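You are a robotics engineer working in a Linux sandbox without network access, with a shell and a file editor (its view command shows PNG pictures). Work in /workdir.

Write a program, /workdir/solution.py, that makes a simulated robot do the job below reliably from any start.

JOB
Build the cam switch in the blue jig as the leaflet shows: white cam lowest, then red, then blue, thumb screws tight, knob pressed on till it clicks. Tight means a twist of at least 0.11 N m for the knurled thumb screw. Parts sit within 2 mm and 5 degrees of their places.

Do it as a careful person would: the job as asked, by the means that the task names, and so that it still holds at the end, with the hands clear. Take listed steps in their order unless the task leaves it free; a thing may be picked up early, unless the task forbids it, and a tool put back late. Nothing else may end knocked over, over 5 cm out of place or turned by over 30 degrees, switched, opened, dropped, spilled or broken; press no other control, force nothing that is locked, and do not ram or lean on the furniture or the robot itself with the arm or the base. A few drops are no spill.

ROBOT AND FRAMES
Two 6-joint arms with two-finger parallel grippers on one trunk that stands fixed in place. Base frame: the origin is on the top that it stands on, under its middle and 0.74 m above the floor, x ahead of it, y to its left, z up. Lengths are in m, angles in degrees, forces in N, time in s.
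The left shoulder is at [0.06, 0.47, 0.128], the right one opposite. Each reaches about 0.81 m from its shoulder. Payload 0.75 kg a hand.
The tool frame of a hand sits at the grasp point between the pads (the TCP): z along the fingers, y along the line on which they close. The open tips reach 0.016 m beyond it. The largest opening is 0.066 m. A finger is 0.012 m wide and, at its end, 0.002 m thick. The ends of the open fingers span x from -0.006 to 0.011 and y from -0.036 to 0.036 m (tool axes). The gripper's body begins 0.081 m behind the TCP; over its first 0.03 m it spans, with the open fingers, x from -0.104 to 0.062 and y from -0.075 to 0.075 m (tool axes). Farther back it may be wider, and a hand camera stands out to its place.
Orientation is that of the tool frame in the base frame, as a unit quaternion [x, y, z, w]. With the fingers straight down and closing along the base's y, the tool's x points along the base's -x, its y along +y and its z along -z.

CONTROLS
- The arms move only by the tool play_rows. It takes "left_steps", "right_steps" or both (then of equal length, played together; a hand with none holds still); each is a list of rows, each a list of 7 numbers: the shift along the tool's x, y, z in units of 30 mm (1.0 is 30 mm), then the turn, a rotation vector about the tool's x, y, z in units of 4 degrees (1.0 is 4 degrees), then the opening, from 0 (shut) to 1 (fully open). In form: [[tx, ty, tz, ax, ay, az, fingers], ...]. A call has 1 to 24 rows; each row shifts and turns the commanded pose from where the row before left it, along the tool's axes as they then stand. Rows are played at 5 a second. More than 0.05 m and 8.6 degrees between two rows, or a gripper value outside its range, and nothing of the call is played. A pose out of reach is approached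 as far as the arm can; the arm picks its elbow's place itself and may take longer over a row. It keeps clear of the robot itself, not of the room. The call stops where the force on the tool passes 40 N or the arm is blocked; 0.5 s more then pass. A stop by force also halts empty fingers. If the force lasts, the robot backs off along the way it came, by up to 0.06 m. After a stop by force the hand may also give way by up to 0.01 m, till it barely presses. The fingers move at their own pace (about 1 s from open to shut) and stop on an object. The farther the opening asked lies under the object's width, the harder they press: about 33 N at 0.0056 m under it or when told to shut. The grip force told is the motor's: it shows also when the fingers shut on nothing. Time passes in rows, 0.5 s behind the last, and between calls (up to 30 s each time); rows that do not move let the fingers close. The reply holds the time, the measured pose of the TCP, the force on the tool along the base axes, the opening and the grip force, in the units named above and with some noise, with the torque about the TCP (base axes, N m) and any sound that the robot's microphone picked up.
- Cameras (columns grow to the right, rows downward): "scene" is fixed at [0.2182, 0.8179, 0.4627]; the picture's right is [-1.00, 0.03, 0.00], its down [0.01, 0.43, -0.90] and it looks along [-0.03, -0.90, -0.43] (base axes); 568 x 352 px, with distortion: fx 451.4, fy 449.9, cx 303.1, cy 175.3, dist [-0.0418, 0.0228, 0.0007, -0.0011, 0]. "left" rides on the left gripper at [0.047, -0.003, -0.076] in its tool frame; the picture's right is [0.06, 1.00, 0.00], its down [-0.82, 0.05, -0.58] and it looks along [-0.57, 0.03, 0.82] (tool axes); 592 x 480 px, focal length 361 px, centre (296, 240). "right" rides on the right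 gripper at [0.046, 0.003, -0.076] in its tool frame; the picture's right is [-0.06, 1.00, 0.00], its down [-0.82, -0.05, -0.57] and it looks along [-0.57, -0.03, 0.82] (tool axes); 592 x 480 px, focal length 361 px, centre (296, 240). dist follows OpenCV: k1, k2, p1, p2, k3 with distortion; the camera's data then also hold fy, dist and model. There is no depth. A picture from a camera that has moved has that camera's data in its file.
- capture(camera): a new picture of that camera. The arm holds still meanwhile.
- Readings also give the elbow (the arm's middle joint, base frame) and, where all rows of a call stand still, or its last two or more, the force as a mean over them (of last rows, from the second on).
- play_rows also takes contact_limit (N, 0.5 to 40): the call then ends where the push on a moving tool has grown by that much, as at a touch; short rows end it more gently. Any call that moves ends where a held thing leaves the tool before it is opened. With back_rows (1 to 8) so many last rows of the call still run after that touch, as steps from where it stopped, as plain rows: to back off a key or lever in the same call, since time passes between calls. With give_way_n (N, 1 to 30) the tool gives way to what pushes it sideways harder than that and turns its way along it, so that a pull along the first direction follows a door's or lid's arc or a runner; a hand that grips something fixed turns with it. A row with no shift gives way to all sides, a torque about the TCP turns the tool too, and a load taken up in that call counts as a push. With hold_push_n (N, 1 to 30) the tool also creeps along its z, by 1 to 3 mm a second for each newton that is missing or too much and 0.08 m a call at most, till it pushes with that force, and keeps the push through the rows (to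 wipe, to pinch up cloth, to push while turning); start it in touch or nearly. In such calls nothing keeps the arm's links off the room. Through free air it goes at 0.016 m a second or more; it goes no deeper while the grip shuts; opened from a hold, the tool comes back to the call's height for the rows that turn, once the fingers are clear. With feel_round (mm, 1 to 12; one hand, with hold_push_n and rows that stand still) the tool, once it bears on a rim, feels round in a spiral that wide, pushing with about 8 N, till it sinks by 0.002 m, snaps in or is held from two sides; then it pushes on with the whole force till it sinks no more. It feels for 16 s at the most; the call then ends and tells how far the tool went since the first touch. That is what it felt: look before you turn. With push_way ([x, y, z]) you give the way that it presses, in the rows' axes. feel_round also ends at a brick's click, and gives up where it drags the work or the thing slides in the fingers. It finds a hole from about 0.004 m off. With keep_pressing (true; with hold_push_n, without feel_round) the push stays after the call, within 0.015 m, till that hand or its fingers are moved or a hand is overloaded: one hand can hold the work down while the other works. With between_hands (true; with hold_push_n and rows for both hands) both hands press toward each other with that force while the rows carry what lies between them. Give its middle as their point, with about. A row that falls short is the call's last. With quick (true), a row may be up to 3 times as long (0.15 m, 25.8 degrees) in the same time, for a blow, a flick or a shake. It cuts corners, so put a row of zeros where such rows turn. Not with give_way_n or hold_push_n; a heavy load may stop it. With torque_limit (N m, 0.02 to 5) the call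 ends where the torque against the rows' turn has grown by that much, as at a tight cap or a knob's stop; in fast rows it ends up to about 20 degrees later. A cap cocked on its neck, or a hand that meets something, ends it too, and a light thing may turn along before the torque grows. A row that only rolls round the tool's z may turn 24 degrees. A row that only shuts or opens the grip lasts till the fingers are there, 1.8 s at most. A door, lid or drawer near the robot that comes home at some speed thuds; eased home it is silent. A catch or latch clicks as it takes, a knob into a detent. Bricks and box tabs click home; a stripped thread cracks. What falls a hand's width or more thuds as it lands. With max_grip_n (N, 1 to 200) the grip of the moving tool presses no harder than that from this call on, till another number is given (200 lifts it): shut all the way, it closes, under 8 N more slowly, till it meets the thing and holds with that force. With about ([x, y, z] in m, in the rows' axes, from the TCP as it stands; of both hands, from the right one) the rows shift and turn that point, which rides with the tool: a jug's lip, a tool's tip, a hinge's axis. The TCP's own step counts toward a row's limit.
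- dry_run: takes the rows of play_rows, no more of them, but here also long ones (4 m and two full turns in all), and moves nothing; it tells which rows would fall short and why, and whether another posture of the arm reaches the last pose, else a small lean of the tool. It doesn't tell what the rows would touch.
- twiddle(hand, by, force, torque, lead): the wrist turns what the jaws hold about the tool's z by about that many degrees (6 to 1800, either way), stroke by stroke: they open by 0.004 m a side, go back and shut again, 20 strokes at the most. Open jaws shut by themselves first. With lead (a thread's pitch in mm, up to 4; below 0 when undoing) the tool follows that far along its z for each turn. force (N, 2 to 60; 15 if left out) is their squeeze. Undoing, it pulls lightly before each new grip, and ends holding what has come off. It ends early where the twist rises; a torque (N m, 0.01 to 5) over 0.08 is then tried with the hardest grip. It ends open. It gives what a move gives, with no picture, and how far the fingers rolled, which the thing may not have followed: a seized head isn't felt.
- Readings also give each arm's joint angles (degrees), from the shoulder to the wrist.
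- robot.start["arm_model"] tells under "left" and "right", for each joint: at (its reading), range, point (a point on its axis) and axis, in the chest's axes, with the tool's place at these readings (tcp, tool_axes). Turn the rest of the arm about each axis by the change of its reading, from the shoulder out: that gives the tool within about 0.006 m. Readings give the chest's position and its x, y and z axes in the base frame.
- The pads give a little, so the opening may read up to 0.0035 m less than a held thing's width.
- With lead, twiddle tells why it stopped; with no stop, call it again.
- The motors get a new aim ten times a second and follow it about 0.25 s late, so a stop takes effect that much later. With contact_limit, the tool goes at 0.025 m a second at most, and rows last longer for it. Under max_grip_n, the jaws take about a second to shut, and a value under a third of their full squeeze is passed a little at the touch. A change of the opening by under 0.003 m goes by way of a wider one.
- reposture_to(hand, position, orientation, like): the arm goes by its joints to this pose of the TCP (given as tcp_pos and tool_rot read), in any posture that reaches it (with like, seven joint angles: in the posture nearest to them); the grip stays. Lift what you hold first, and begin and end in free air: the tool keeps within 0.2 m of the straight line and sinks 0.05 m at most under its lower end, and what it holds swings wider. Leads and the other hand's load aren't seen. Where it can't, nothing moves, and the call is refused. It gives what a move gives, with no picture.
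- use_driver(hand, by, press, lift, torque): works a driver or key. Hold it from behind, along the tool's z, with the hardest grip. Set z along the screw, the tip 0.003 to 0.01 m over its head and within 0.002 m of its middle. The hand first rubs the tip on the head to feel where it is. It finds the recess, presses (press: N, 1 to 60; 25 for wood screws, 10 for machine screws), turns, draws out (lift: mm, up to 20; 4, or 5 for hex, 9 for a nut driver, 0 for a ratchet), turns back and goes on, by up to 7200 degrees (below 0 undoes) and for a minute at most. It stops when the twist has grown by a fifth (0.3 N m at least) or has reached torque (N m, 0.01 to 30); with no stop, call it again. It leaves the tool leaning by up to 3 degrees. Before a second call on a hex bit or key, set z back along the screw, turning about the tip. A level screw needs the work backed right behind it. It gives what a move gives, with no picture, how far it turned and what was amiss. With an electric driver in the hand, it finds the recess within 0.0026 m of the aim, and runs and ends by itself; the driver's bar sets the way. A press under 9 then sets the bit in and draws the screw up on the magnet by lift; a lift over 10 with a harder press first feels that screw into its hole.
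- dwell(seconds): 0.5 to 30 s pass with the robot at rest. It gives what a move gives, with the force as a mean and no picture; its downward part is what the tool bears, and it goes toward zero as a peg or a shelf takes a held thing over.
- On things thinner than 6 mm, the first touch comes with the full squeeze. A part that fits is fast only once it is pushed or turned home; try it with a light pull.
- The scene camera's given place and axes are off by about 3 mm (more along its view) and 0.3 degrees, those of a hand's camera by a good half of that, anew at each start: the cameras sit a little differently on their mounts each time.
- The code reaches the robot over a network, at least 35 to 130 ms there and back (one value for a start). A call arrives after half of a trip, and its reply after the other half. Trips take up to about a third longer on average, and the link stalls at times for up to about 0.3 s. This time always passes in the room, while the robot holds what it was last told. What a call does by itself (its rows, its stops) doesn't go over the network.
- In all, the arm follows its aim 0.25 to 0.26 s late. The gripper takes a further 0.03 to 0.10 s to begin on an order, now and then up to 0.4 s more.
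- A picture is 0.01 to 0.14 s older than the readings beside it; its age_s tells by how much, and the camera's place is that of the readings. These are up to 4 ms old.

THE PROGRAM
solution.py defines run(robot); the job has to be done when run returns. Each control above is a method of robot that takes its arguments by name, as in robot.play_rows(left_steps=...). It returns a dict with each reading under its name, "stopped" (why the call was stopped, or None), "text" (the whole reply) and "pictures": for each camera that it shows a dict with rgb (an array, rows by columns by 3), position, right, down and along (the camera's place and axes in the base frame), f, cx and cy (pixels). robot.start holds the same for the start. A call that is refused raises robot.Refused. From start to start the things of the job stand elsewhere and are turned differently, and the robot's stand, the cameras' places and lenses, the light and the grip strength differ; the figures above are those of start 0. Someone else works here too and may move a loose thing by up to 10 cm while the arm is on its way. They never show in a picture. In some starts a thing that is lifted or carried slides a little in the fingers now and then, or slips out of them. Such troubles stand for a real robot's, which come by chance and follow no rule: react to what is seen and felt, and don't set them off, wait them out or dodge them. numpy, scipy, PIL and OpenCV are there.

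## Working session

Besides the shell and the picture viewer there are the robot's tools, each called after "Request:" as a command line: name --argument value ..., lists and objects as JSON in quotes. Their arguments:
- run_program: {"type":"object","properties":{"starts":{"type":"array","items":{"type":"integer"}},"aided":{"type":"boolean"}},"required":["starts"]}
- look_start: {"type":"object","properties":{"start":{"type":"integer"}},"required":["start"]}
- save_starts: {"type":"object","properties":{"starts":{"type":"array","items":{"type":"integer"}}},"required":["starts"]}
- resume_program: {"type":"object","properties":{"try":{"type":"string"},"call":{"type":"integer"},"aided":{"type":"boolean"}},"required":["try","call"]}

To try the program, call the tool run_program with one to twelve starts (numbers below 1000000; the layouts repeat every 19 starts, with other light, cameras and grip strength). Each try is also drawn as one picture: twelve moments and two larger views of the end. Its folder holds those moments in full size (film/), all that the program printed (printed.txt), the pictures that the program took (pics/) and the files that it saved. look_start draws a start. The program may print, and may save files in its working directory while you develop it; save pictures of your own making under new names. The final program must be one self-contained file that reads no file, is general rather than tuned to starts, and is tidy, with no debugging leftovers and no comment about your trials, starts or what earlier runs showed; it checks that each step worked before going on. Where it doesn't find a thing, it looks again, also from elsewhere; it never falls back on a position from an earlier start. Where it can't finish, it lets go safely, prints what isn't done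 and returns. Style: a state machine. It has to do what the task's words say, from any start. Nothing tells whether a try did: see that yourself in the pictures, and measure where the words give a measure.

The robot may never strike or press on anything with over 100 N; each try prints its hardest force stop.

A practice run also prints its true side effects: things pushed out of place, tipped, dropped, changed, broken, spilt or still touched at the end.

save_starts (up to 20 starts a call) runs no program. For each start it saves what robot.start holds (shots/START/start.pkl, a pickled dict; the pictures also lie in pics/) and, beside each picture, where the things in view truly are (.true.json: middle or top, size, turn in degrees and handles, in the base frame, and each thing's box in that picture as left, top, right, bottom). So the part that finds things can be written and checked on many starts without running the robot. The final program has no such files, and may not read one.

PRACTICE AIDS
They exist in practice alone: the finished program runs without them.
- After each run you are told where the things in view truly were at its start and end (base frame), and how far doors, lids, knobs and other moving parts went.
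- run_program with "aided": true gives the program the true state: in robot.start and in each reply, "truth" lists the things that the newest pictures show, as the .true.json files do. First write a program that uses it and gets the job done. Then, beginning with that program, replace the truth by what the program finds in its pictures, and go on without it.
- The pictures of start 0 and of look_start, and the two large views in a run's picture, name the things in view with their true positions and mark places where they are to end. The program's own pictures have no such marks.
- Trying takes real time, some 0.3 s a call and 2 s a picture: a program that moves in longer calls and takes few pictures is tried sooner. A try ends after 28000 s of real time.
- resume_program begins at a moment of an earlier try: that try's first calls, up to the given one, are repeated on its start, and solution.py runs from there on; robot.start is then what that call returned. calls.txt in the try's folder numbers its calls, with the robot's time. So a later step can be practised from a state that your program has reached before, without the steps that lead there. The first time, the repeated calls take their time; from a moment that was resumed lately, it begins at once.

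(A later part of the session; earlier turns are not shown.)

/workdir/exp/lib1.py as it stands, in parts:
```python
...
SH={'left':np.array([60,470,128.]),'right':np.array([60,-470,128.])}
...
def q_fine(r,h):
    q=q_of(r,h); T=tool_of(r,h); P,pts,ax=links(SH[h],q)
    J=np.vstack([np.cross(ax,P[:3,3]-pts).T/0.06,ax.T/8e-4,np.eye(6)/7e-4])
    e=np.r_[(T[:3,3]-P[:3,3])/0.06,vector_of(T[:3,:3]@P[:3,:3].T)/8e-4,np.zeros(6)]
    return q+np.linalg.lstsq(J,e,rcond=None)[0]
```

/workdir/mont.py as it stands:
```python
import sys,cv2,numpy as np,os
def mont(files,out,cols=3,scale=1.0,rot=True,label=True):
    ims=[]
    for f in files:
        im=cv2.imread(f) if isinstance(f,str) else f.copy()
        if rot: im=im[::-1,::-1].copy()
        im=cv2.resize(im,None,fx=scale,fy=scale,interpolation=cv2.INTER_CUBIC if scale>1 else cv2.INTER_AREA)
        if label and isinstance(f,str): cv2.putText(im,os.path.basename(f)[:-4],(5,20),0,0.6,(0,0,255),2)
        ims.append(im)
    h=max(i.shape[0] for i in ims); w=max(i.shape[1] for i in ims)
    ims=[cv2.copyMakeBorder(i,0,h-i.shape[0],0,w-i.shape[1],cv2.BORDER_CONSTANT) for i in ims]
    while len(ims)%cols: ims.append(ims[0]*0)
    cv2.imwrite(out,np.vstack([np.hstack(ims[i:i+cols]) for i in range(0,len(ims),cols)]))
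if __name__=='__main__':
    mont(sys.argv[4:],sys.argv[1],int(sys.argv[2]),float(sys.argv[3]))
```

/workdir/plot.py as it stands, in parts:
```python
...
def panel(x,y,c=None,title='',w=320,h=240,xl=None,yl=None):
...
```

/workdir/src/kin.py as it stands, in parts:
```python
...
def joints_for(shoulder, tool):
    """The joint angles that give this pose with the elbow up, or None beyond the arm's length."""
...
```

View /workdir/v/a.png

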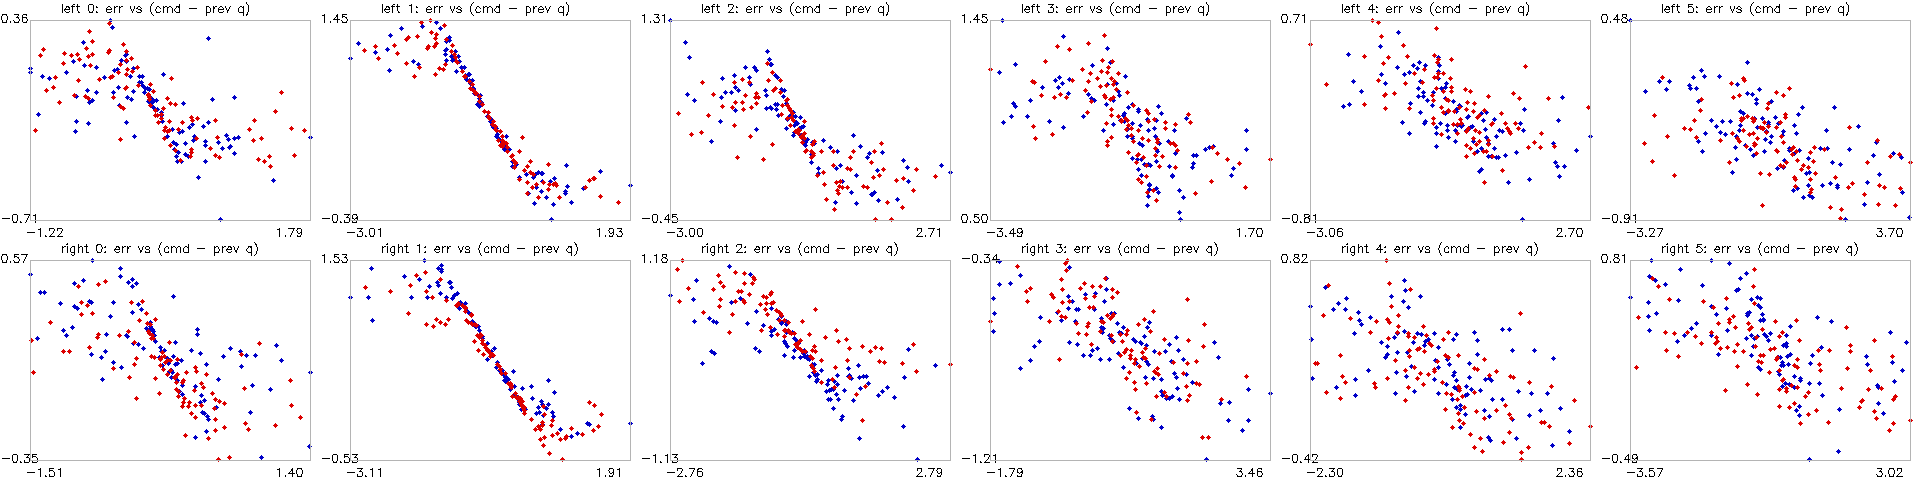

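```bash
cd /workdir && ls -R . | head -80 && wc -l src/*.py exp/*.py *.py
```

```text
.:
crop.py
dev.py
exp
mont.py
pics
plot.py
pmodels.py
runs
shapefit.py
shots
solution.py
src
start0
tools.py
v

./exp:
e1.py
e2.py
e3.py
e4.py
e5.py
lib0.py
lib1.py

./pics:

./runs:
002_start1
003_start10
004_start10
005_start0
005_start10
006_start0
007_start10

./runs/002_start1:
pics

./runs/002_start1/pics:
000_left.json
000_left.png
000_right.json
000_right.png
000_scene.json
000_scene.png

./runs/003_start10:
calls.txt
film
film.png
log.pkl
pics
printed.txt
solution.py

./runs/003_start10/film:
00_0s.png
01_0s.png
02_7s.png
03_7s.png
04_7s.png
05_12s.png
06_12s.png
07_18s.png
08_18s.png
09_18s.png
10_23s.png
11_23s.png

./runs/003_start10/pics:
000_left.json
000_left.png
000_right.json
000_right.png
000_scene.json
000_scene.png
003_right.json
  171 src/geom.py
   39 src/kin.py
   68 src/parts.py
  149 src/track.py
   16 exp/e1.py
   14 exp/e2.py
   22 exp/e3.py
   25 exp/e4.py
   18 exp/e5.py
   67 exp/lib0.py
   46 exp/lib1.py
    7 crop.py
   13 dev.py
   15 mont.py
    9 plot.py
   82 pmodels.py
   80 shapefit.py
  423 solution.py
    6 tools.py
 1270 total
```

```bash
cd /workdir && cat src/geom.py src/kin.py
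```

```text
import cv2
import numpy as np
from scipy.spatial.transform import Rotation

# ---------------------------------------------------------------- poses (mm, 4 x 4)


def pose(position=(0, 0, 0), rotation=None):
    matrix = np.eye(4)
    matrix[:3, 3] = position
    if rotation is not None:
        matrix[:3, :3] = rotation
    return matrix


def rotation_of(vector):
    return cv2.Rodrigues(np.asarray(vector, float))[0]


def vector_of(rotation):
    return Rotation.from_matrix(rotation).as_rotvec()


def upright(position, yaw=0.0):
    return pose(position, rotation_of((0, 0, yaw)))


def inverse(matrix):
    back = matrix[:3, :3].T
    return pose(-back @ matrix[:3, 3], back)


def carry(matrix, points):
    return np.asarray(points, float) @ matrix[:3, :3].T + matrix[:3, 3]


def nudged(matrix, step):
    """The pose shifted and turned along its own axes."""
    return matrix @ pose(step[:3], rotation_of(step[3:]))


def gap(start, end):
    """The shift and turn from one pose to another, along the first one's axes."""
    between = inverse(start) @ end
    return np.r_[between[:3, 3], vector_of(between[:3, :3])]


def yaw_of(matrix):
    return np.arctan2(matrix[1, 0], matrix[0, 0])


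def wrap(angle, period=2 * np.pi):
    return (angle + period / 2) % period - period / 2


def unit(vectors):
    return vectors / np.maximum(np.linalg.norm(vectors, axis=-1, keepdims=True), 1e-12)


# ---------------------------------------------------------------- shapes


def box(half_x, half_y, cut=0.0):
    """A rectangle's outline; its corners may be cut, each by its own length."""
    corners = []
    for k, (sx, sy) in enumerate(((1, 1), (-1, 1), (-1, -1), (1, -1))):
        length = np.broadcast_to(cut, 4)[k]
        ends = [(sx * half_x, sy * (half_y - length)), (sx * (half_x - length), sy * half_y)]
        corners += ends[::sx * sy] if length else ends[:1]
    return np.array(corners, float)


def oval(a, b=None, turn=0.0):
    angles = np.arange(24) * np.pi / 12
    points = np.c_[a * np.cos(angles), (b or a) * np.sin(angles)]
    return points @ rotation_of((0, 0, np.radians(turn)))[:2, :2].T


class Block:
    """An outline swept through levels of (height, inset): a solid, a hole or, with one level, a mark."""

    def __init__(self, outline, levels, at=(0, 0), hole=False, faint=(), core=None):
        along = unit(np.roll(outline, -1, 0) - outline)
        inward = np.c_[-along[:, 1], along[:, 0]]
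        before = np.roll(inward, 1, 0)
        mitre = (inward + before) / (1 + (inward * before).sum(1))[:, None]
        self.rings = np.array([np.c_[outline + at + inset * mitre, np.full(len(outline), z)] for z, inset in levels])
        self.hole, self.faint, self.round = hole, faint, len(outline) >= 24
        rise = self.rings[1:] - self.rings[:-1]
        self.normals = unit(np.cross(np.c_[along, np.zeros(len(along))], rise))
        self.core = core

    def edges(self):
        """Rows of start, end, the two faces' normals, and whether it shows only as an outline."""
        up = np.tile([0.0, 0.0, 1.0], (self.rings.shape[1], 1))
        walls = list(-self.normals if self.hole else self.normals)
        faces = [up] + walls + [up] if self.hole or not walls else [-up] + walls + [up]
        rows = []
        for k, ring in enumerate(self.rings):
            if k not in self.faint:
                rows.append(np.c_[ring, np.roll(ring, -1, 0), faces[k], faces[k + 1], np.zeros(len(ring))])
        for k, wall in enumerate(walls):
            if self.rings[k + 1, 0, 2] - self.rings[k, 0, 2] > 2.5 and not (self.hole and self.round):
                rows.append(np.c_[self.rings[k], self.rings[k + 1], wall, np.roll(wall, 1, 0),
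                                  np.full(len(wall), self.round)])
        return np.vstack(rows) if rows else np.zeros((0, 13))

    def volumes(self):
        """Convex pieces, each as the planes that bound it."""
        if self.core is not None:
            return self.core.volumes()

        def piece(first, last):
            normals = self.normals[first:last].reshape(-1, 3)
            offsets = (normals * self.rings[first:last].reshape(-1, 3)).sum(1)
            caps = [[0, 0, -1, -self.rings[first, 0, 2]], [0, 0, 1, self.rings[last, 0, 2]]]
            return np.vstack([np.c_[normals, offsets], caps])

        count = len(self.normals)
        return [piece(k, k + 1) for k in range(count)] if self.hole else [piece(0, count)][:count]


def passage(planes, origins, rays, margin):
    """Where along each ray a convex piece begins and ends."""
    slope = rays @ planes[:, :3].T
    room = planes[:, 3] + margin - origins @ planes[:, :3].T
    slope[np.abs(slope) < 1e-9] = 1e-9
    cut = room / slope
    return np.where(slope < 0, cut, 0.0).max(1), np.where(slope > 0, cut, 1.0).min(1)


class Shape:
    """A part's blocks, with points along its edges."""

    def __init__(self, blocks, spacing=1.5, counts=None):
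        self.solids = [v for b in blocks if not b.hole for v in b.volumes()]
        self.holes = [v for b in blocks if b.hole for v in b.volumes()]
        corners = np.vstack([b.rings.reshape(-1, 3) for b in blocks])
        self.low, self.high = corners.min(0), corners.max(0)
        self.bounds = np.c_[np.vstack([np.eye(3), -np.eye(3)]), np.r_[self.high, -self.low]]
        edges = np.vstack([b.edges() for b in blocks])
        lengths = np.linalg.norm(edges[:, 3:6] - edges[:, :3], axis=1)
        self.counts = np.maximum(1, np.round(lengths / spacing)).astype(int) if counts is None else counts
        share = np.concatenate([(np.arange(n) + 0.5) / n for n in self.counts])[:, None]
        rows = np.repeat(edges, self.counts, 0)
        self.points = rows[:, :3] * (1 - share) + rows[:, 3:6] * share
        self.tangents = unit(rows[:, 3:6] - rows[:, :3])
        self.weights = np.repeat(np.minimum(1, lengths / self.counts / spacing), self.counts)
        self.faces = rows[:, 6:12].reshape(-1, 2, 3)
        self.limb = rows[:, 12] > 0

    def hides(self, points, eye):
        """Which points it hides from the eye (both in its own frame)."""
        hidden = np.zeros(len(points), bool)
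        begin, end = passage(self.bounds, points, eye - points, 0.0)
        near = np.flatnonzero(begin < end)
        origins, rays = points[near], eye - points[near]
        voids = [passage(planes, origins, rays, 0.08) for planes in self.holes]
        for planes in self.solids:
            begin, end = passage(planes, origins, rays, -0.04)
            for _ in range(3):
                for first, last in voids:
                    begin = np.where((first <= begin) & (last > begin), last, begin)
            hidden[near[begin < end]] = True
        return hidden

    def facing(self, eye):
        """The numbers of the edge points that show toward the eye."""
        cosines = np.einsum('nkj,nj->nk', self.faces, unit(eye - self.points))
        front = np.flatnonzero(np.where(self.limb, cosines.prod(1) < 0, cosines.max(1) > 0.03))
        return front[~self.hides(self.points[front], eye)]

# ---------------------------------------------------------------- arm geometry

UPPER_ARM, UPPER_ARM_BEND, FOREARM, HAND = 305.85, np.arctan2(59.55, 300), 300.0, 199.8
JOINT_LOW = np.radians([-172, -100, 14, -172, 8, -172])
JOINT_HIGH = np.radians([172, 68, 175, 172, 123, 172])
X, Y, Z = np.eye(3)


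def hanging(position, heading):
    """The tool with its fingers down and its camera looking toward the heading."""
    return pose(position, rotation_of(Z * heading) @ np.diag([-1.0, 1.0, -1.0]))


def links(shoulder, joints):
    """The tool's pose, and each joint's point and axis."""
    waist = rotation_of(Z * joints[0])
    elbow = shoulder + waist @ rotation_of(Y * (joints[1] + UPPER_ARM_BEND)) @ Z * UPPER_ARM
    forearm = waist @ rotation_of(Y * (joints[1] + joints[2]))
    wrist = elbow + forearm @ Z * FOREARM
    rolled = forearm @ rotation_of(Z * joints[3])
    tool = rolled @ rotation_of(Y * joints[4]) @ rotation_of(Z * joints[5])
    points = np.array([shoulder, shoulder, elbow, wrist, wrist, wrist])
    axes = np.array([Z, waist @ Y, waist @ Y, forearm @ Z, rolled @ Y, tool @ Z])
    return pose(wrist + tool @ Z * HAND, tool), points, axes


def joints_for(shoulder, tool):
    """The joint angles that give this pose with the elbow up, or None beyond the arm's length."""
    wrist = tool[:3, 3] - tool[:3, 2] * HAND - shoulder
    cosine = (wrist @ wrist - UPPER_ARM ** 2 - FOREARM ** 2) / (2 * UPPER_ARM * FOREARM)
    if abs(cosine) > 1:
        return None
    bend = np.arccos(cosine)
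    waist = np.arctan2(wrist[1], wrist[0])
    lean = np.arctan2(np.hypot(*wrist[:2]), wrist[2]) - np.arctan2(FOREARM * np.sin(bend), UPPER_ARM + FOREARM * cosine)
    rest = (rotation_of(Z * waist) @ rotation_of(Y * (lean + bend))).T @ tool[:3, :3]
    return np.array([waist, lean - UPPER_ARM_BEND, bend + UPPER_ARM_BEND, np.arctan2(rest[1, 2], rest[0, 2]),
                     np.arccos(np.clip(rest[2, 2], -1, 1)), np.arctan2(rest[2, 1], -rest[2, 0])])
```

```bash
cd /workdir && cat src/track.py src/parts.py exp/lib1.py dev.py
```

```text
# ---------------------------------------------------------------- pictures


class Picture:
    """One camera picture; poses given to it are in the camera's frame."""

    def __init__(self, data):
        self.rgb = np.ascontiguousarray(data['rgb'][..., :3])
        self.tone = cv2.GaussianBlur(self.rgb.astype(np.float32), (0, 0), 0.5)
        self.focal = float(data['f'])
        self.centre = np.array([data['cx'], data['cy']], float) - 0.5
        self.size = np.array(self.rgb.shape[1::-1])
        axes = np.array([data['right'], data['down'], data['along']], float).T
        self.told = pose(1000 * np.array(data['position'], float), Rotation.from_matrix(axes).as_matrix())
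        self.free = np.ones(self.rgb.shape[:2], bool)

    def project(self, points):
        return self.centre + self.focal * points[..., :2] / np.maximum(points[..., 2:], 1.0)

    def rays(self, pixels):
        flat = (np.asarray(pixels, float) - self.centre) / self.focal
        return np.concatenate([flat, np.ones(flat.shape[:-1] + (1,))], -1)

    def shows(self, pixels, border=3):
        inside = ((pixels >= border) & (pixels < self.size - border - 1)).all(-1)
        index = np.clip(np.round(pixels), 0, self.size - 1).astype(int)
        return inside & self.free[index[..., 1], index[..., 0]]

    def sample(self, image, pixels):
        grid = np.ascontiguousarray(pixels.reshape(len(pixels), -1, 2), np.float32)
        values = cv2.remap(image, grid, None, cv2.INTER_LINEAR, borderMode=cv2.BORDER_REPLICATE)
        return values.reshape(pixels.shape[:-1] + image.shape[2:])

    def crossings(self, pixels, normals, reach):
        """Offsets and strengths of the changes of colour along each normal."""
        steps = np.arange(-reach - 1.5, reach + 1.6, 0.5)
        sideways = normals[:, ::-1] * (-1, 1)
        grid = (pixels[:, None, None] + steps[:, None, None] * normals[:, None, None]
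                + np.array([-1.2, 0, 1.2])[:, None] * sideways[:, None, None])
        profile = self.sample(self.tone, grid).mean(2)
        slope = np.sqrt(((profile[:, 3:] - profile[:, :-3]) ** 2).mean(2)) / 1.5
        left, middle, right = slope[:, :-2], slope[:, 1:-1], slope[:, 2:]
        gain = 8 / np.sqrt(profile[:, 2:-3].mean(2) + 8)
        peak = (middle >= left) & (middle > right) & (middle * gain > 1.5)
        offsets = steps[1:-4] + 0.75 + 0.25 * (left - right) / np.minimum(left - 2 * middle + right, -1e-6) * peak
        strengths = np.where(peak, middle * gain, 0.0)
        best = np.argsort(-strengths, 1)[:, :4]
        return np.take_along_axis(offsets, best, 1), np.take_along_axis(strengths, best, 1)


def visible_edges(picture, members, place, blockers=()):
    """Points, tangents and weights of the edges in view of a group of (shape, pose in the group)."""
    found = []
    placed = [(shape, place @ own) for shape, own in members]
    for (shape, own), (_, seen) in zip(members, placed):
        index = shape.facing(inverse(seen)[:3, 3])
        points = carry(seen, shape.points[index])
        keep = picture.shows(picture.project(points)) & (points[:, 2] > 10)
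        index, points = index[keep], points[keep]
        for other, there in placed + list(blockers):
            if there is not seen and len(index):
                back = inverse(there)
                keep = ~other.hides(carry(back, points), back[:3, 3])
                index, points = index[keep], points[keep]
        found.append(np.c_[carry(own, shape.points[index]), shape.tangents[index] @ own[:3, :3].T,
                           shape.weights[index]])
    found = np.vstack(found)
    return found[:, :3], found[:, 3:6], found[:, 6]


def edge_normals(picture, place, points, tangents):
    pixels = picture.project(carry(place, points))
    along = picture.project(carry(place, points + 0.1 * tangents)) - pixels
    return pixels, unit(along)[:, ::-1] * (-1, 1)


def edge_jacobian(picture, place, points, normals):
    """How far each edge point moves along its normal for a nudge of the pose."""
    seen = carry(place, points)
    depth = seen[:, 2:]
    pull = np.c_[normals, -(normals * seen[:, :2]).sum(1, keepdims=True) / depth] * picture.focal / depth
    pull = pull @ place[:3, :3]
    return np.c_[pull, np.cross(points, pull)]


class Fit:
    """A pose found in a picture, how sure it is, and the share of the expected edges that were there."""

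    def __init__(self, place, information, score, count):
        self.place, self.information, self.score, self.count = place, information, score, count


def fit_edges(picture, members, guess, spread, blockers=(), reaches=(8, 4, 2), start=None):
    """Moves a guessed pose till the group's edges lie on the picture's; spread is how far it may be off."""
    prior = np.diag(1 / np.square(spread)) if np.ndim(spread) == 1 else spread
    place, information, score = guess if start is None else start, prior, 0.0
    for stage, reach in enumerate(reaches):
        if stage in (0, len(reaches) - 1):
            points, tangents, weights = visible_edges(picture, members, place, blockers)
        if len(points) < 8:
            return Fit(place, prior, 0.0, 0)
        pixels, normals = edge_normals(picture, place, points, tangents)
        offsets, strengths = picture.crossings(pixels, normals, reach)
        clear = strengths / (strengths + 6)
        for width in np.geomspace(reach / 1.5, max(0.5, reach / 4), 5):
            moved = ((picture.project(carry(place, points)) - pixels) * normals).sum(1)
            misses = offsets - moved[:, None]
            liking = clear * np.exp(-0.5 * (misses / width) ** 2)
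            total = liking.sum(1)
            miss = (liking * misses).sum(1) / (total + 1e-9)
            trust = weights * total / (total + 0.15) / max(1.0, width) ** 2
            jacobian = edge_jacobian(picture, place, points, normals)
            information = jacobian.T @ (jacobian * trust[:, None]) + prior
            place = nudged(place, np.linalg.solve(information, jacobian.T @ (trust * miss) - prior @ gap(guess, place)))
        hit = (np.minimum(1, strengths / 5) * np.exp(-0.5 * (misses / 0.8) ** 2)).max(1)
        score = float(hit @ weights / weights.sum())
    return Fit(place, information, score, float(weights.sum()))


def slopes_of(picture):
    """For eight directions, how sharply the colour changes along it, near each pixel."""
    if not hasattr(picture, 'slopes'):
        dx = cv2.Sobel(picture.tone, cv2.CV_32F, 1, 0, scale=1 / 8)
        dy = cv2.Sobel(picture.tone, cv2.CV_32F, 0, 1, scale=1 / 8)
        xx, xy, yy = (dx * dx).mean(2), (dx * dy).mean(2), (dy * dy).mean(2)
        size, direction = np.sqrt(xx + yy), 0.5 * np.arctan2(2 * xy, xx - yy)
        size = np.clip((size * 8 / np.sqrt(picture.tone.mean(2) + 8) - 1) / 5, 0, 1) * picture.free
        picture.slopes = np.array([
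            cv2.GaussianBlur(cv2.dilate((size * np.cos(direction - k * np.pi / 8) ** 8).astype(np.float32),
                                        np.ones((3, 3))), (0, 0), 0.8) for k in range(8)])
    return picture.slopes


def slide(picture, members, place, radius, blockers=()):
    """The best shift of a group's edges across the picture: its score and the pose turned about the camera."""
    points, tangents, weights = visible_edges(picture, members, place, blockers)
    if len(points) < 8:
        return 0.0, place
    some = slice(None, None, max(1, len(points) // 150))
    pixels, normals = edge_normals(picture, place, points[some], tangents[some])
    bins = np.round(np.arctan2(normals[:, 1], normals[:, 0]) * 8 / np.pi).astype(int) % 8
    slopes = np.pad(slopes_of(picture), ((0, 0), (radius, radius), (radius, radius)))
    votes = np.zeros((2 * radius + 1, 2 * radius + 1), np.float32)
    for (u, v), k, weight in zip(np.round(pixels).astype(int), bins, weights[some]):
        votes += weight * slopes[k, v:v + 2 * radius + 1, u:u + 2 * radius + 1]
    shift = np.array(np.unravel_index(votes.argmax(), votes.shape))[::-1] - radius
    before, after = unit(picture.rays([pixels.mean(0), pixels.mean(0) + shift]))
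    return votes.max() / weights[some].sum(), pose(rotation=rotation_of(np.cross(before, after))) @ place

# ---------------------------------------------------------------- the parts (mm; z from the underside)

SIDES = (1, -1)
CORNERS = [(a, b) for a in SIDES for b in SIDES]


def slab(top, bottom=0.0):
    """A square layer of the switch with its two screw holes."""
    body = Block(box(29, 29, 3.1), [(bottom, 0.6), (bottom + 0.6, 0), (top - 0.5, 0), (top, 0.5)], faint=(0,))
    return [body] + [Block(oval(3.15), [(bottom, 0), (top - 1, 0), (top, -1)], (21 * s, 21 * s), hole=True, faint=(0,))
                     for s in SIDES]


def pins(top):
    return [Block(oval(3.75), [(top, 0), (top + 2.9, 0), (top + 5, 1.55)], (21 * s, -21 * s)) for s in SIDES]


def well(radius, top):
    return [Block(oval(radius), [(3, 0), (top - 0.6, 0), (top, -0.6)], hole=True),
            Block(oval(7.85), [(0, 0), (3, 0)], hole=True, faint=(0,))]


def tang(top):
    return Block(box(6, 3.5), [(top - 10.2, 0), (top - 2, 0), (top, 1.2)])


def mark(outline, height, at=(0, 0)):
    return Block(outline, [(height, 0)], at)


def cam(turn):
    return [Block(oval(12.1, 9.9, turn), [(0, 0), (14, 0)]), tang(25)]


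def star_outline():
    angles = np.arange(16) * np.pi / 8
    return np.c_[np.cos(angles), np.sin(angles)] * np.tile([13.75, 11.25], 8)[:, None]


SHAPES = {name: Shape(blocks) for name, blocks in {
    'jig': [Block(box(64.1, 42.05, 5), [(0, 0.6), (0.6, 0), (16, 0)], faint=(0,)),
            Block(box(50, 39, 6), [(16, 0), (22, 0)]),
            Block(box(40.45, 29.45, (0, 0, 9.3, 0)), [(16, 0), (20.5, 0), (22, -1.5)], hole=True)]
    + [Block(oval(4.4), [(16, 0), (17.5, 0)], (57.1 * a, 30.1 * b)) for a, b in CORNERS]
    + [mark(oval(2.05), 22, (45.7 * a, 18.1 * b)) for a, b in CORNERS],
    'foot': [Block(box(40, 29, (1.5, 1.5, 9.1, 1.5)), [(0, 1), (1.2, 0), (6.7, 0)], faint=(0,)),
             Block(box(29, 29, 3.1), [(6.7, 0), (17.5, 0), (18, 0.5)]), mark(oval(10.1), 18), tang(28.3)]
    + slab(18, 6.7)[1:] + pins(18) + [mark(oval(2.75), 8, (34.6 * s, 0)) for s in SIDES],
    'deck': slab(18) + pins(18) + well(12.95, 18)
    + [Block(box(5.3, 12.3), [(3.2, 0), (17.2, 0), (18, -0.8)], (21 * s, 0), hole=True) for s in SIDES],
    'housing': slab(14) + pins(14) + well(15, 14) + [mark(box(0.65, 11), 14, (17.7 * s, 0)) for s in SIDES],
    'plate': slab(9) + [Block(oval(7.5), [(0, 0), (9, 0)], hole=True)]
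    + [Block(oval(2.6), [(9, 0), (12.3, 0), (13.8, 1.3)], (14 * s, 0)) for s in SIDES],
    'bridge': [Block(box(5, 12), [(0, 0.5), (0.5, 0), (12.9, 0)], faint=(0,)), mark(box(3.65, 11.5), 13.6)]
    + [mark(oval(2.1), 14, (0, 8.1 * s)) for s in SIDES],
    'white cam': cam(0),
    'red cam': cam(60),
    'blue cam': cam(120),
    'star wheel': [Block(star_outline(), [(0, 0), (10.1, 0)], core=Block(oval(11.25), [(0, 0), (10.1, 0)])),
                   Block(oval(6.95), [(10.1, 0), (28.4, 0), (29.2, 0.8)]), tang(39.2)],
    'dial ring': [Block(oval(20.5), [(0, 0.6), (0.6, 0), (8.8, 0)], faint=(0,)),
                  Block(oval(7.7), [(0, 0), (8.8, 0)], hole=True)]
    + [mark(box(2.7, 0.6), 8.8, (16.25 * s, 0)) for s in SIDES]
    + [mark(oval(radius), 8.8, (0, 16 * s)) for s in SIDES for radius in (1.8, 2.7)],
    'knob': [Block(oval(12.4), [(0, 0), (11, 0)]), Block(box(6.2, 20, 3.6), [(11.8, 0), (26.2, 0), (27, 0.8)]),
             mark(box(1, 18.6), 27)],
}.items()}
import pickle
LOG=[]
SH={'left':np.array([60,470,128.]),'right':np.array([60,-470,128.])}
SG={'left':np.array([-1,1,1,-1,1,-1.]),'right':np.ones(6)}
def tool_of(r,h): return pose(1000*np.array(r[h+'_tcp_pos']),Rotation.from_quat(r[h+'_tool_rot']).as_matrix())
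def q_of(r,h): return np.radians(np.array(r[h+'_joint angles'])[[0,1,3,4,5,6]])*SG[h]
def between(a,b,step=40,turn=8,n=None):
    rv=vector_of(a[:3,:3].T@b[:3,:3])
    if n is None: n=int(max(1,np.ceil(np.linalg.norm(b[:3,3]-a[:3,3])/step),np.ceil(np.degrees(np.linalg.norm(rv))/turn)))
    return [pose(a[:3,3]+(b[:3,3]-a[:3,3])*k/n,a[:3,:3]@rotation_of(rv*k/n)) for k in range(1,n+1)]
def rows_of(a,path,g):
    rows=[]
    for b in path:
        s=gap(a,b); rows.append([float(x) for x in (*(s[:3]/30),*(np.degrees(s[3:])/4),g)]); a=b
    return rows
class Bot:
    def __init__(s,robot):
        s.robot=robot; s.r=robot.start; s.g={'left':1.,'right':1.}; s.cmd={h:tool_of(s.r,h) for h in s.g}
        s.mount={h:inverse(tool_of(s.r,h))@Picture(s.r['pictures'][h]).told for h in s.g if h in s.r['pictures']}
    def call(s,name,**k):
        r=getattr(s.robot,name)(**k)
        if 'left_tcp_pos' in r: s.r=r
        LOG.append((name,k,r,{h:c.copy() for h,c in s.cmd.items()})); return r
    def ok(s,h,path):
        r=s.robot.dry_run(**{h+'_steps':rows_of(s.cmd[h],path,s.g[h])}); return r
    def play(s,h,path,g=None,**k):
        if g is not None: s.g[h]=g
        for i in range(0,len(path),24):
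            rows=rows_of(s.cmd[h],path[i:i+24],s.g[h]); s.cmd[h]=path[i:i+24][-1]
            r=s.call('play_rows',**{h+'_steps':rows},**k)
            if r['stopped'] or any('reach' in k_ for k_ in r):
                print('STOP',r['stopped'],[r[k_] for k_ in r if 'reach' in k_]); s.cmd[h]=tool_of(r,h); return False
        return True
    def goto(s,h,T,g=None,step=40,**k): return s.play(h,between(s.cmd[h],T,step),g,**k)
    def snap(s,h): return s.call('capture',camera=h)
    def save(s): pickle.dump(LOG,open('log.pkl','wb'))
    def view(s,h,c,tilt,yaw,dist):
        t=np.radians(tilt); y=np.radians(yaw)+np.arctan2(c[1]-SH[h][1],c[0]-SH[h][0])
        hd=np.array([np.cos(y),np.sin(y),0]); a=hd*np.sin(t)-Z*np.cos(t); up=hd*np.cos(t)+Z*np.sin(t)
        aim=np.array(c)+up*dist*0.18; rt=np.cross(up,a)
        return pose(aim-a*dist,np.array([rt,np.cross(a,rt),a]).T)@inverse(s.mount[h])
def q_fine(r,h):
    q=q_of(r,h); T=tool_of(r,h); P,pts,ax=links(SH[h],q)
    J=np.vstack([np.cross(ax,P[:3,3]-pts).T/0.06,ax.T/8e-4,np.eye(6)/7e-4])
    e=np.r_[(T[:3,3]-P[:3,3])/0.06,vector_of(T[:3,:3]@P[:3,:3].T)/8e-4,np.zeros(6)]
    return q+np.linalg.lstsq(J,e,rcond=None)[0]
import json,os,glob,pickle,sys
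for _f in ('geom','kin','track','parts'): exec(open(f'/workdir/src/{_f}.py').read())
exec(open('/workdir/exp/lib1.py').read())
_s=open('/workdir/pmodels.py').read(); exec(_s[_s.index('def loadpic'):])
from mont import mont
np.set_printoptions(linewidth=200,suppress=True,precision=2)
I=np.eye(4)
def fingermask(pic):
    m=np.zeros((480,592),np.uint8)
    for poly in ([(0,195),(180,138),(196,197),(100,480),(0,480)],[(592,165),(416,138),(403,190),(500,480),(592,480)]):
        cv2.fillPoly(m,[np.array(poly)],1)
    pic.free=m==0
def dq(s): return np.r_[s[:3],np.degrees(s[3:])]
```

```bash
cd /workdir && cat exp/e5.py plot.py mont.py crop.py tools.py; sed -n '/def loadpic/,$p' pmodels.py; cat runs/007_start10/printed.txt | tail -20; cat shots/0/pics/000_scene.true.json | head -c 3000
```

```text
def run(robot):
    b=Bot(robot); rng=np.random.default_rng(1)
    base={'left':hanging((230,130,110),-1.2),'right':hanging((250,-130,150),1.2)}
    for h in base:
        U=base[h].copy(); U[2,3]=200; b.goto(h,U); b.goto(h,base[h])
    q0={h:joints_for(SH[h],base[h]) for h in base}; d={h:np.zeros(6) for h in base}
    for i in range(200):
        k={}; n=1 if i<100 else 3
        for h in base:
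            amp=np.exp(rng.uniform(np.log(.15),np.log(2.5),6))*np.array([.6,.8,1,1,1,1.3])
            sg=np.where(rng.uniform(-3,3,6)>d[h],1,-1); new=d[h]+sg*amp
            path=[links(SH[h],q0[h]+np.radians(d[h]+(new-d[h])*(j+1)/n))[0] for j in range(n)]; d[h]=new
            if n==1 and np.linalg.norm(path[0][:3,3]-b.cmd[h][:3,3])>49: print('long')
            path.append(path[-1])
            k[h+'_steps']=rows_of(b.cmd[h],path,1.0); b.cmd[h]=path[-1]
        r=b.call('play_rows',**k)
        if r['stopped'] or any('reach' in x for x in r): print(i,r['text'][-300:]); break
    b.save()
import numpy as np,cv2
def panel(x,y,c=None,title='',w=320,h=240,xl=None,yl=None):
    im=np.full((h,w,3),255,np.uint8); x=np.asarray(x,float); y=np.asarray(y,float)
    xl=xl or (x.min(),x.max()); yl=yl or (y.min()-1e-6,y.max()+1e-6)
    px=30+(x-xl[0])/(xl[1]-xl[0])*(w-40); py=h-20-(y-yl[0])/(yl[1]-yl[0])*(h-40)
    cols=[(200,0,0),(0,0,220),(0,150,0),(0,0,0)]
    for i in range(len(x)): cv2.circle(im,(int(px[i]),int(py[i])),2,cols[0 if c is None else int(c[i])%4],-1)
    for t,p in ((title,(60,12)),('%.2f'%yl[1],(0,22)),('%.2f'%yl[0],(0,h-18)),('%.2f'%xl[0],(25,h-4)),('%.2f'%xl[1],(w-45,h-4))): cv2.putText(im,t,p,0,.4,(0,0,0),1)
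    cv2.rectangle(im,(30,20),(w-10,h-20),(180,180,180)); return im
import sys,cv2,numpy as np,os
def mont(files,out,cols=3,scale=1.0,rot=True,label=True):
    ims=[]
    for f in files:
        im=cv2.imread(f) if isinstance(f,str) else f.copy()
        if rot: im=im[::-1,::-1].copy()
        im=cv2.resize(im,None,fx=scale,fy=scale,interpolation=cv2.INTER_CUBIC if scale>1 else cv2.INTER_AREA)
        if label and isinstance(f,str): cv2.putText(im,os.path.basename(f)[:-4],(5,20),0,0.6,(0,0,255),2)
        ims.append(im)
    h=max(i.shape[0] for i in ims); w=max(i.shape[1] for i in ims)
    ims=[cv2.copyMakeBorder(i,0,h-i.shape[0],0,w-i.shape[1],cv2.BORDER_CONSTANT) for i in ims]
    while len(ims)%cols: ims.append(ims[0]*0)
    cv2.imwrite(out,np.vstack([np.hstack(ims[i:i+cols]) for i in range(0,len(ims),cols)]))
if __name__=='__main__':
    mont(sys.argv[4:],sys.argv[1],int(sys.argv[2]),float(sys.argv[3]))
import sys,cv2,numpy as np
from mont import mont
def crop(f,cx,cy,w,out=480,gamma=1.0):
    im=cv2.imread(f)[::-1,::-1]
    s=out/w; M=np.array([[s,0,out/2-s*cx],[0,s,out/2-s*cy]])
    o=cv2.warpAffine(im,M,(out,out),flags=cv2.INTER_CUBIC)
    return (255*(o/255.)**gamma).astype(np.uint8)
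import numpy as np, cv2, json, pickle, glob
def ray(p,u,v):
    x=(u-p['cx'])/p['f']; y=(v-p['cy'])/p.get('fy',p['f'])
    return np.array(p['right'])*x+np.array(p['down'])*y+np.array(p['along'])
def ground(p,u,v,z=0):
    d=ray(p,u,v); o=np.array(p['position']); return o+d*(z-o[2])/d[2]
def loadpic(f):
    d=json.load(open(f[:-4]+'.json')); d['rgb']=cv2.imread(f)[...,::-1]; return Picture(d)
def overlay(pic,groups,out=480,blockers=(),pad=12,full=False):
    px=[]
    for members,place in groups:
        p,t,w=visible_edges(pic,members,place,blockers); px.append(pic.project(carry(place,p)))
    allp=np.vstack(px) if sum(map(len,px)) else np.array([[0,0],[592,480.]])
    c=(allp.min(0)+allp.max(0))/2; w=(allp.max(0)-allp.min(0)).max()+2*pad
    if full: c=np.array([296,240.]); w=592
    s=-out/w; M=np.array([[s,0,out/2-s*c[0]],[0,s,out/2-s*c[1]]])
    im=cv2.warpAffine(pic.rgb[...,::-1],M,(out,out),flags=cv2.INTER_CUBIC); im=(255*(im/255.)**0.75).astype(np.uint8)
    for k,p in enumerate(px):
        for q in p*s+M[:,2]: cv2.circle(im,(int(q[0]*16),int(q[1]*16)),14,[(255,0,255),(0,255,255),(0,128,255),(255,255,0),(0,0,255)][k%5],-1,cv2.LINE_AA,4)
    return im
{"time_s": 0.0, "things": [{"name": "switch foot", "centre": [0.183, -0.086, 0.014], "size": [0.08, 0.058, 0.028], "yaw": 89.0, "tilt": 0, "foot_top_z": [0.0, 0.028], "box": [292, 174, 319, 195]}, {"name": "contact deck", "centre": [0.175, -0.185, 0.012], "size": [0.058, 0.058, 0.023], "yaw": 73.0, "tilt": 0, "foot_top_z": [0.0, 0.023], "box": [292, 156, 320, 174]}, {"name": "white cam", "centre": [0.254, 0.0, 0.013], "size": [0.024, 0.02, 0.025], "yaw": 81.0, "tilt": 0, "foot_top_z": [0.0, 0.025], "box": [267, 195, 277, 209]}, {"name": "contact bridge", "centre": [0.204, -0.018, 0.007], "size": [0.01, 0.024, 0.014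], "yaw": 70.0, "tilt": 0, "foot_top_z": [0.0, 0.014], "box": [289, 194, 301, 204]}, {"name": "contact bridge", "centre": [0.262, 0.074, 0.007], "size": [0.01, 0.024, 0.014], "yaw": 55.0, "tilt": 0, "foot_top_z": [0.0, 0.014], "box": [260, 217, 273, 228]}, {"name": "contact deck", "centre": [0.087, -0.296, 0.012], "size": [0.058, 0.058, 0.023], "yaw": 94.0, "tilt": 0, "foot_top_z": [0.0, 0.023], "box": [326, 140, 351, 155]}, {"name": "red cam", "centre": [0.303, 0.023, 0.013], "size": [0.02, 0.022, 0.025], "yaw": 92.0, "tilt": 0, "foot_top_z": [0.0, 0.025], "box": [242, 200, 253, 215]}, {"name": "contact bridge", "centre": [0.199, 0.116, 0.007], "size": [0.01, 0.024, 0.014], "yaw": 118.0, "tilt": 0, "foot_top_z": [0.0, 0.014], "box": [293, 228, 307, 240]}, {"name": "contact bridge", "centre": [0.186, 0.174, 0.007], "size": [0.01, 0.024, 0.014], "yaw": 83.0, "tilt": 0, "foot_top_z": [0.0, 0.014], "box": [300, 247, 315, 257]}, {"name": "contact deck", "centre": [0.001, -0.157, 0.012], "size": [0.058, 0.058, 0.023], "yaw": 82.0, "tilt": 0, "foot_top_z": [0.0, 0.023], "box": [367, 161, 384, 178]}, {"name": "blue cam", "centre": [0.313, 0.126, 0.013], "size": [0.02, 0.022, 0.025], "yaw": -177.0, "tilt": 0, "foot_top_z": [0.0, 0.025], "box": [231, 229, 243, 244]}, {"name": "contact bridge", "centre": [0.142, 0.166, 0.007], "size": [0.01, 0.024, 0.014], "yaw": 109.0, "tilt": 0, "foot_top_z": [0.0, 0.014], "box": [326, 243, 340, 255]}, {"name": "contact bridge", "centre": [0.153, 0.248, 0.007], "size": [0.01, 0.024, 0.014], "yaw": 54.0, "tilt": 0, "foot_top_z": [0.0, 0.014], "box": [322, 272, 338, 286]}, {"name": "detent housing", "centre": [0.296, -0.182, 0.01], "size": [0.058, 0.058, 0.019], "yaw": 75.0, "tilt": 0, "foot_top_z": [0.0, 0.019], "box": [242, 159, 271, 175]}, {"name":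 "star wheel", "centre": [0.295, 0.268, 0.02], "size": [0.027, 0.027, 0.039], "yaw": 87.0, "tilt": 0, "foot_top_z": [0.0, 0.039], "box": [231, 270, 249, 298]}, {"name": "front plate", "centre": [-0.022, -0.256, 0.007], "size": [0.058, 0.058, 0.014], "yaw": 86.0, "tilt": 0, "foot_top_z": [0.0, 0.014], "box": [369, 149, 393, 162]}]}
```

View /workdir/start0/pics/000_scene.png

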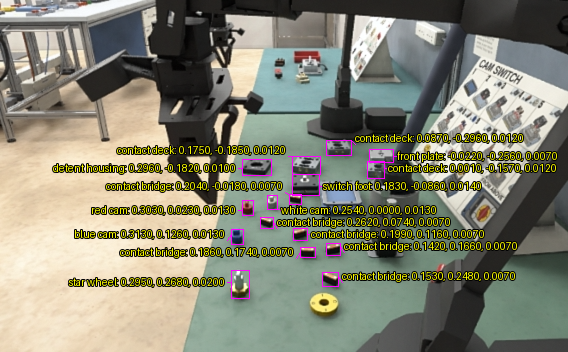

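```bash
cd /workdir && cat > /tmp/a1.py <<'EOF'
from dev import *
from plot import panel
L=pickle.load(open('runs/007_start10/log.pkl','rb'))
print(L[10][2]['text'])
ims=[]
for h in ('left','right'):
    qc=np.degrees(np.array([joints_for(SH[h],l[3][h]) for l in L[4:]]))
    qm=np.degrees(np.array([q_fine(l[2],h) for l in L[4:]]))
    e=qm-qc; d=np.diff(qc,axis=0); 
    for j in range(6):
        big=np.abs(d[:,j])>0.0
        ims.append(panel(qm[1:,j][big],e[1:,j][big],(d[:,j]>0)[big],f'{h} j{j} err vs angle'))
mont(ims,'v/a.png',cols=6,scale=1,rot=False)
EOF
python3 /tmp/a1.py 2>&1 || PYTHONPATH=/workdir python3 /tmp/a1.py
```

```text
time: 14.9
left_tcp_pos: [0.2297, 0.1335, 0.1097]
left_tool_rot: [0.561, 0.828, 0.005, 0.003]
left_wrist_force: [-2.3, 5.7, -0.5]
left_wrist_torque: [0.23, 0.24, 0.05]
left_gripper_width: 0.066
left_gripper_force: 0.1
left_joint angles: [63.6, 7.3, 0.0, 103.9, -0.8, 68.9, -4.4]
left_elbow: [0.1017, 0.3816, 0.4155]
right_tcp_pos: [0.2588, -0.1239, 0.1586]
right_tool_rot: [-0.569, 0.821, -0.013, 0.036]
right_wrist_force: [-2.2, -5.1, 0.0]
right_wrist_torque: [0.17, -0.1, -0.01]
right_gripper_width: 0.0659
right_gripper_force: 0.1
right_joint angles: [61.7, 6.8, 0.0, 94.9, -3.3, 75.3, -7.0]
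right_elbow: [0.1026, -0.3857, 0.4187]
left joints allow a turn about the tool's z of: [170.0, -180.0]
right joints allow a turn about the tool's z of: [180.0, -160.0]
chest position: [0.0002, -0.0, 0.1278]
chest axes: [[1.0, 0.0, 0.0], [0.0, 1.0, 0.0], [0.0, 0.0, 1.0]]
```

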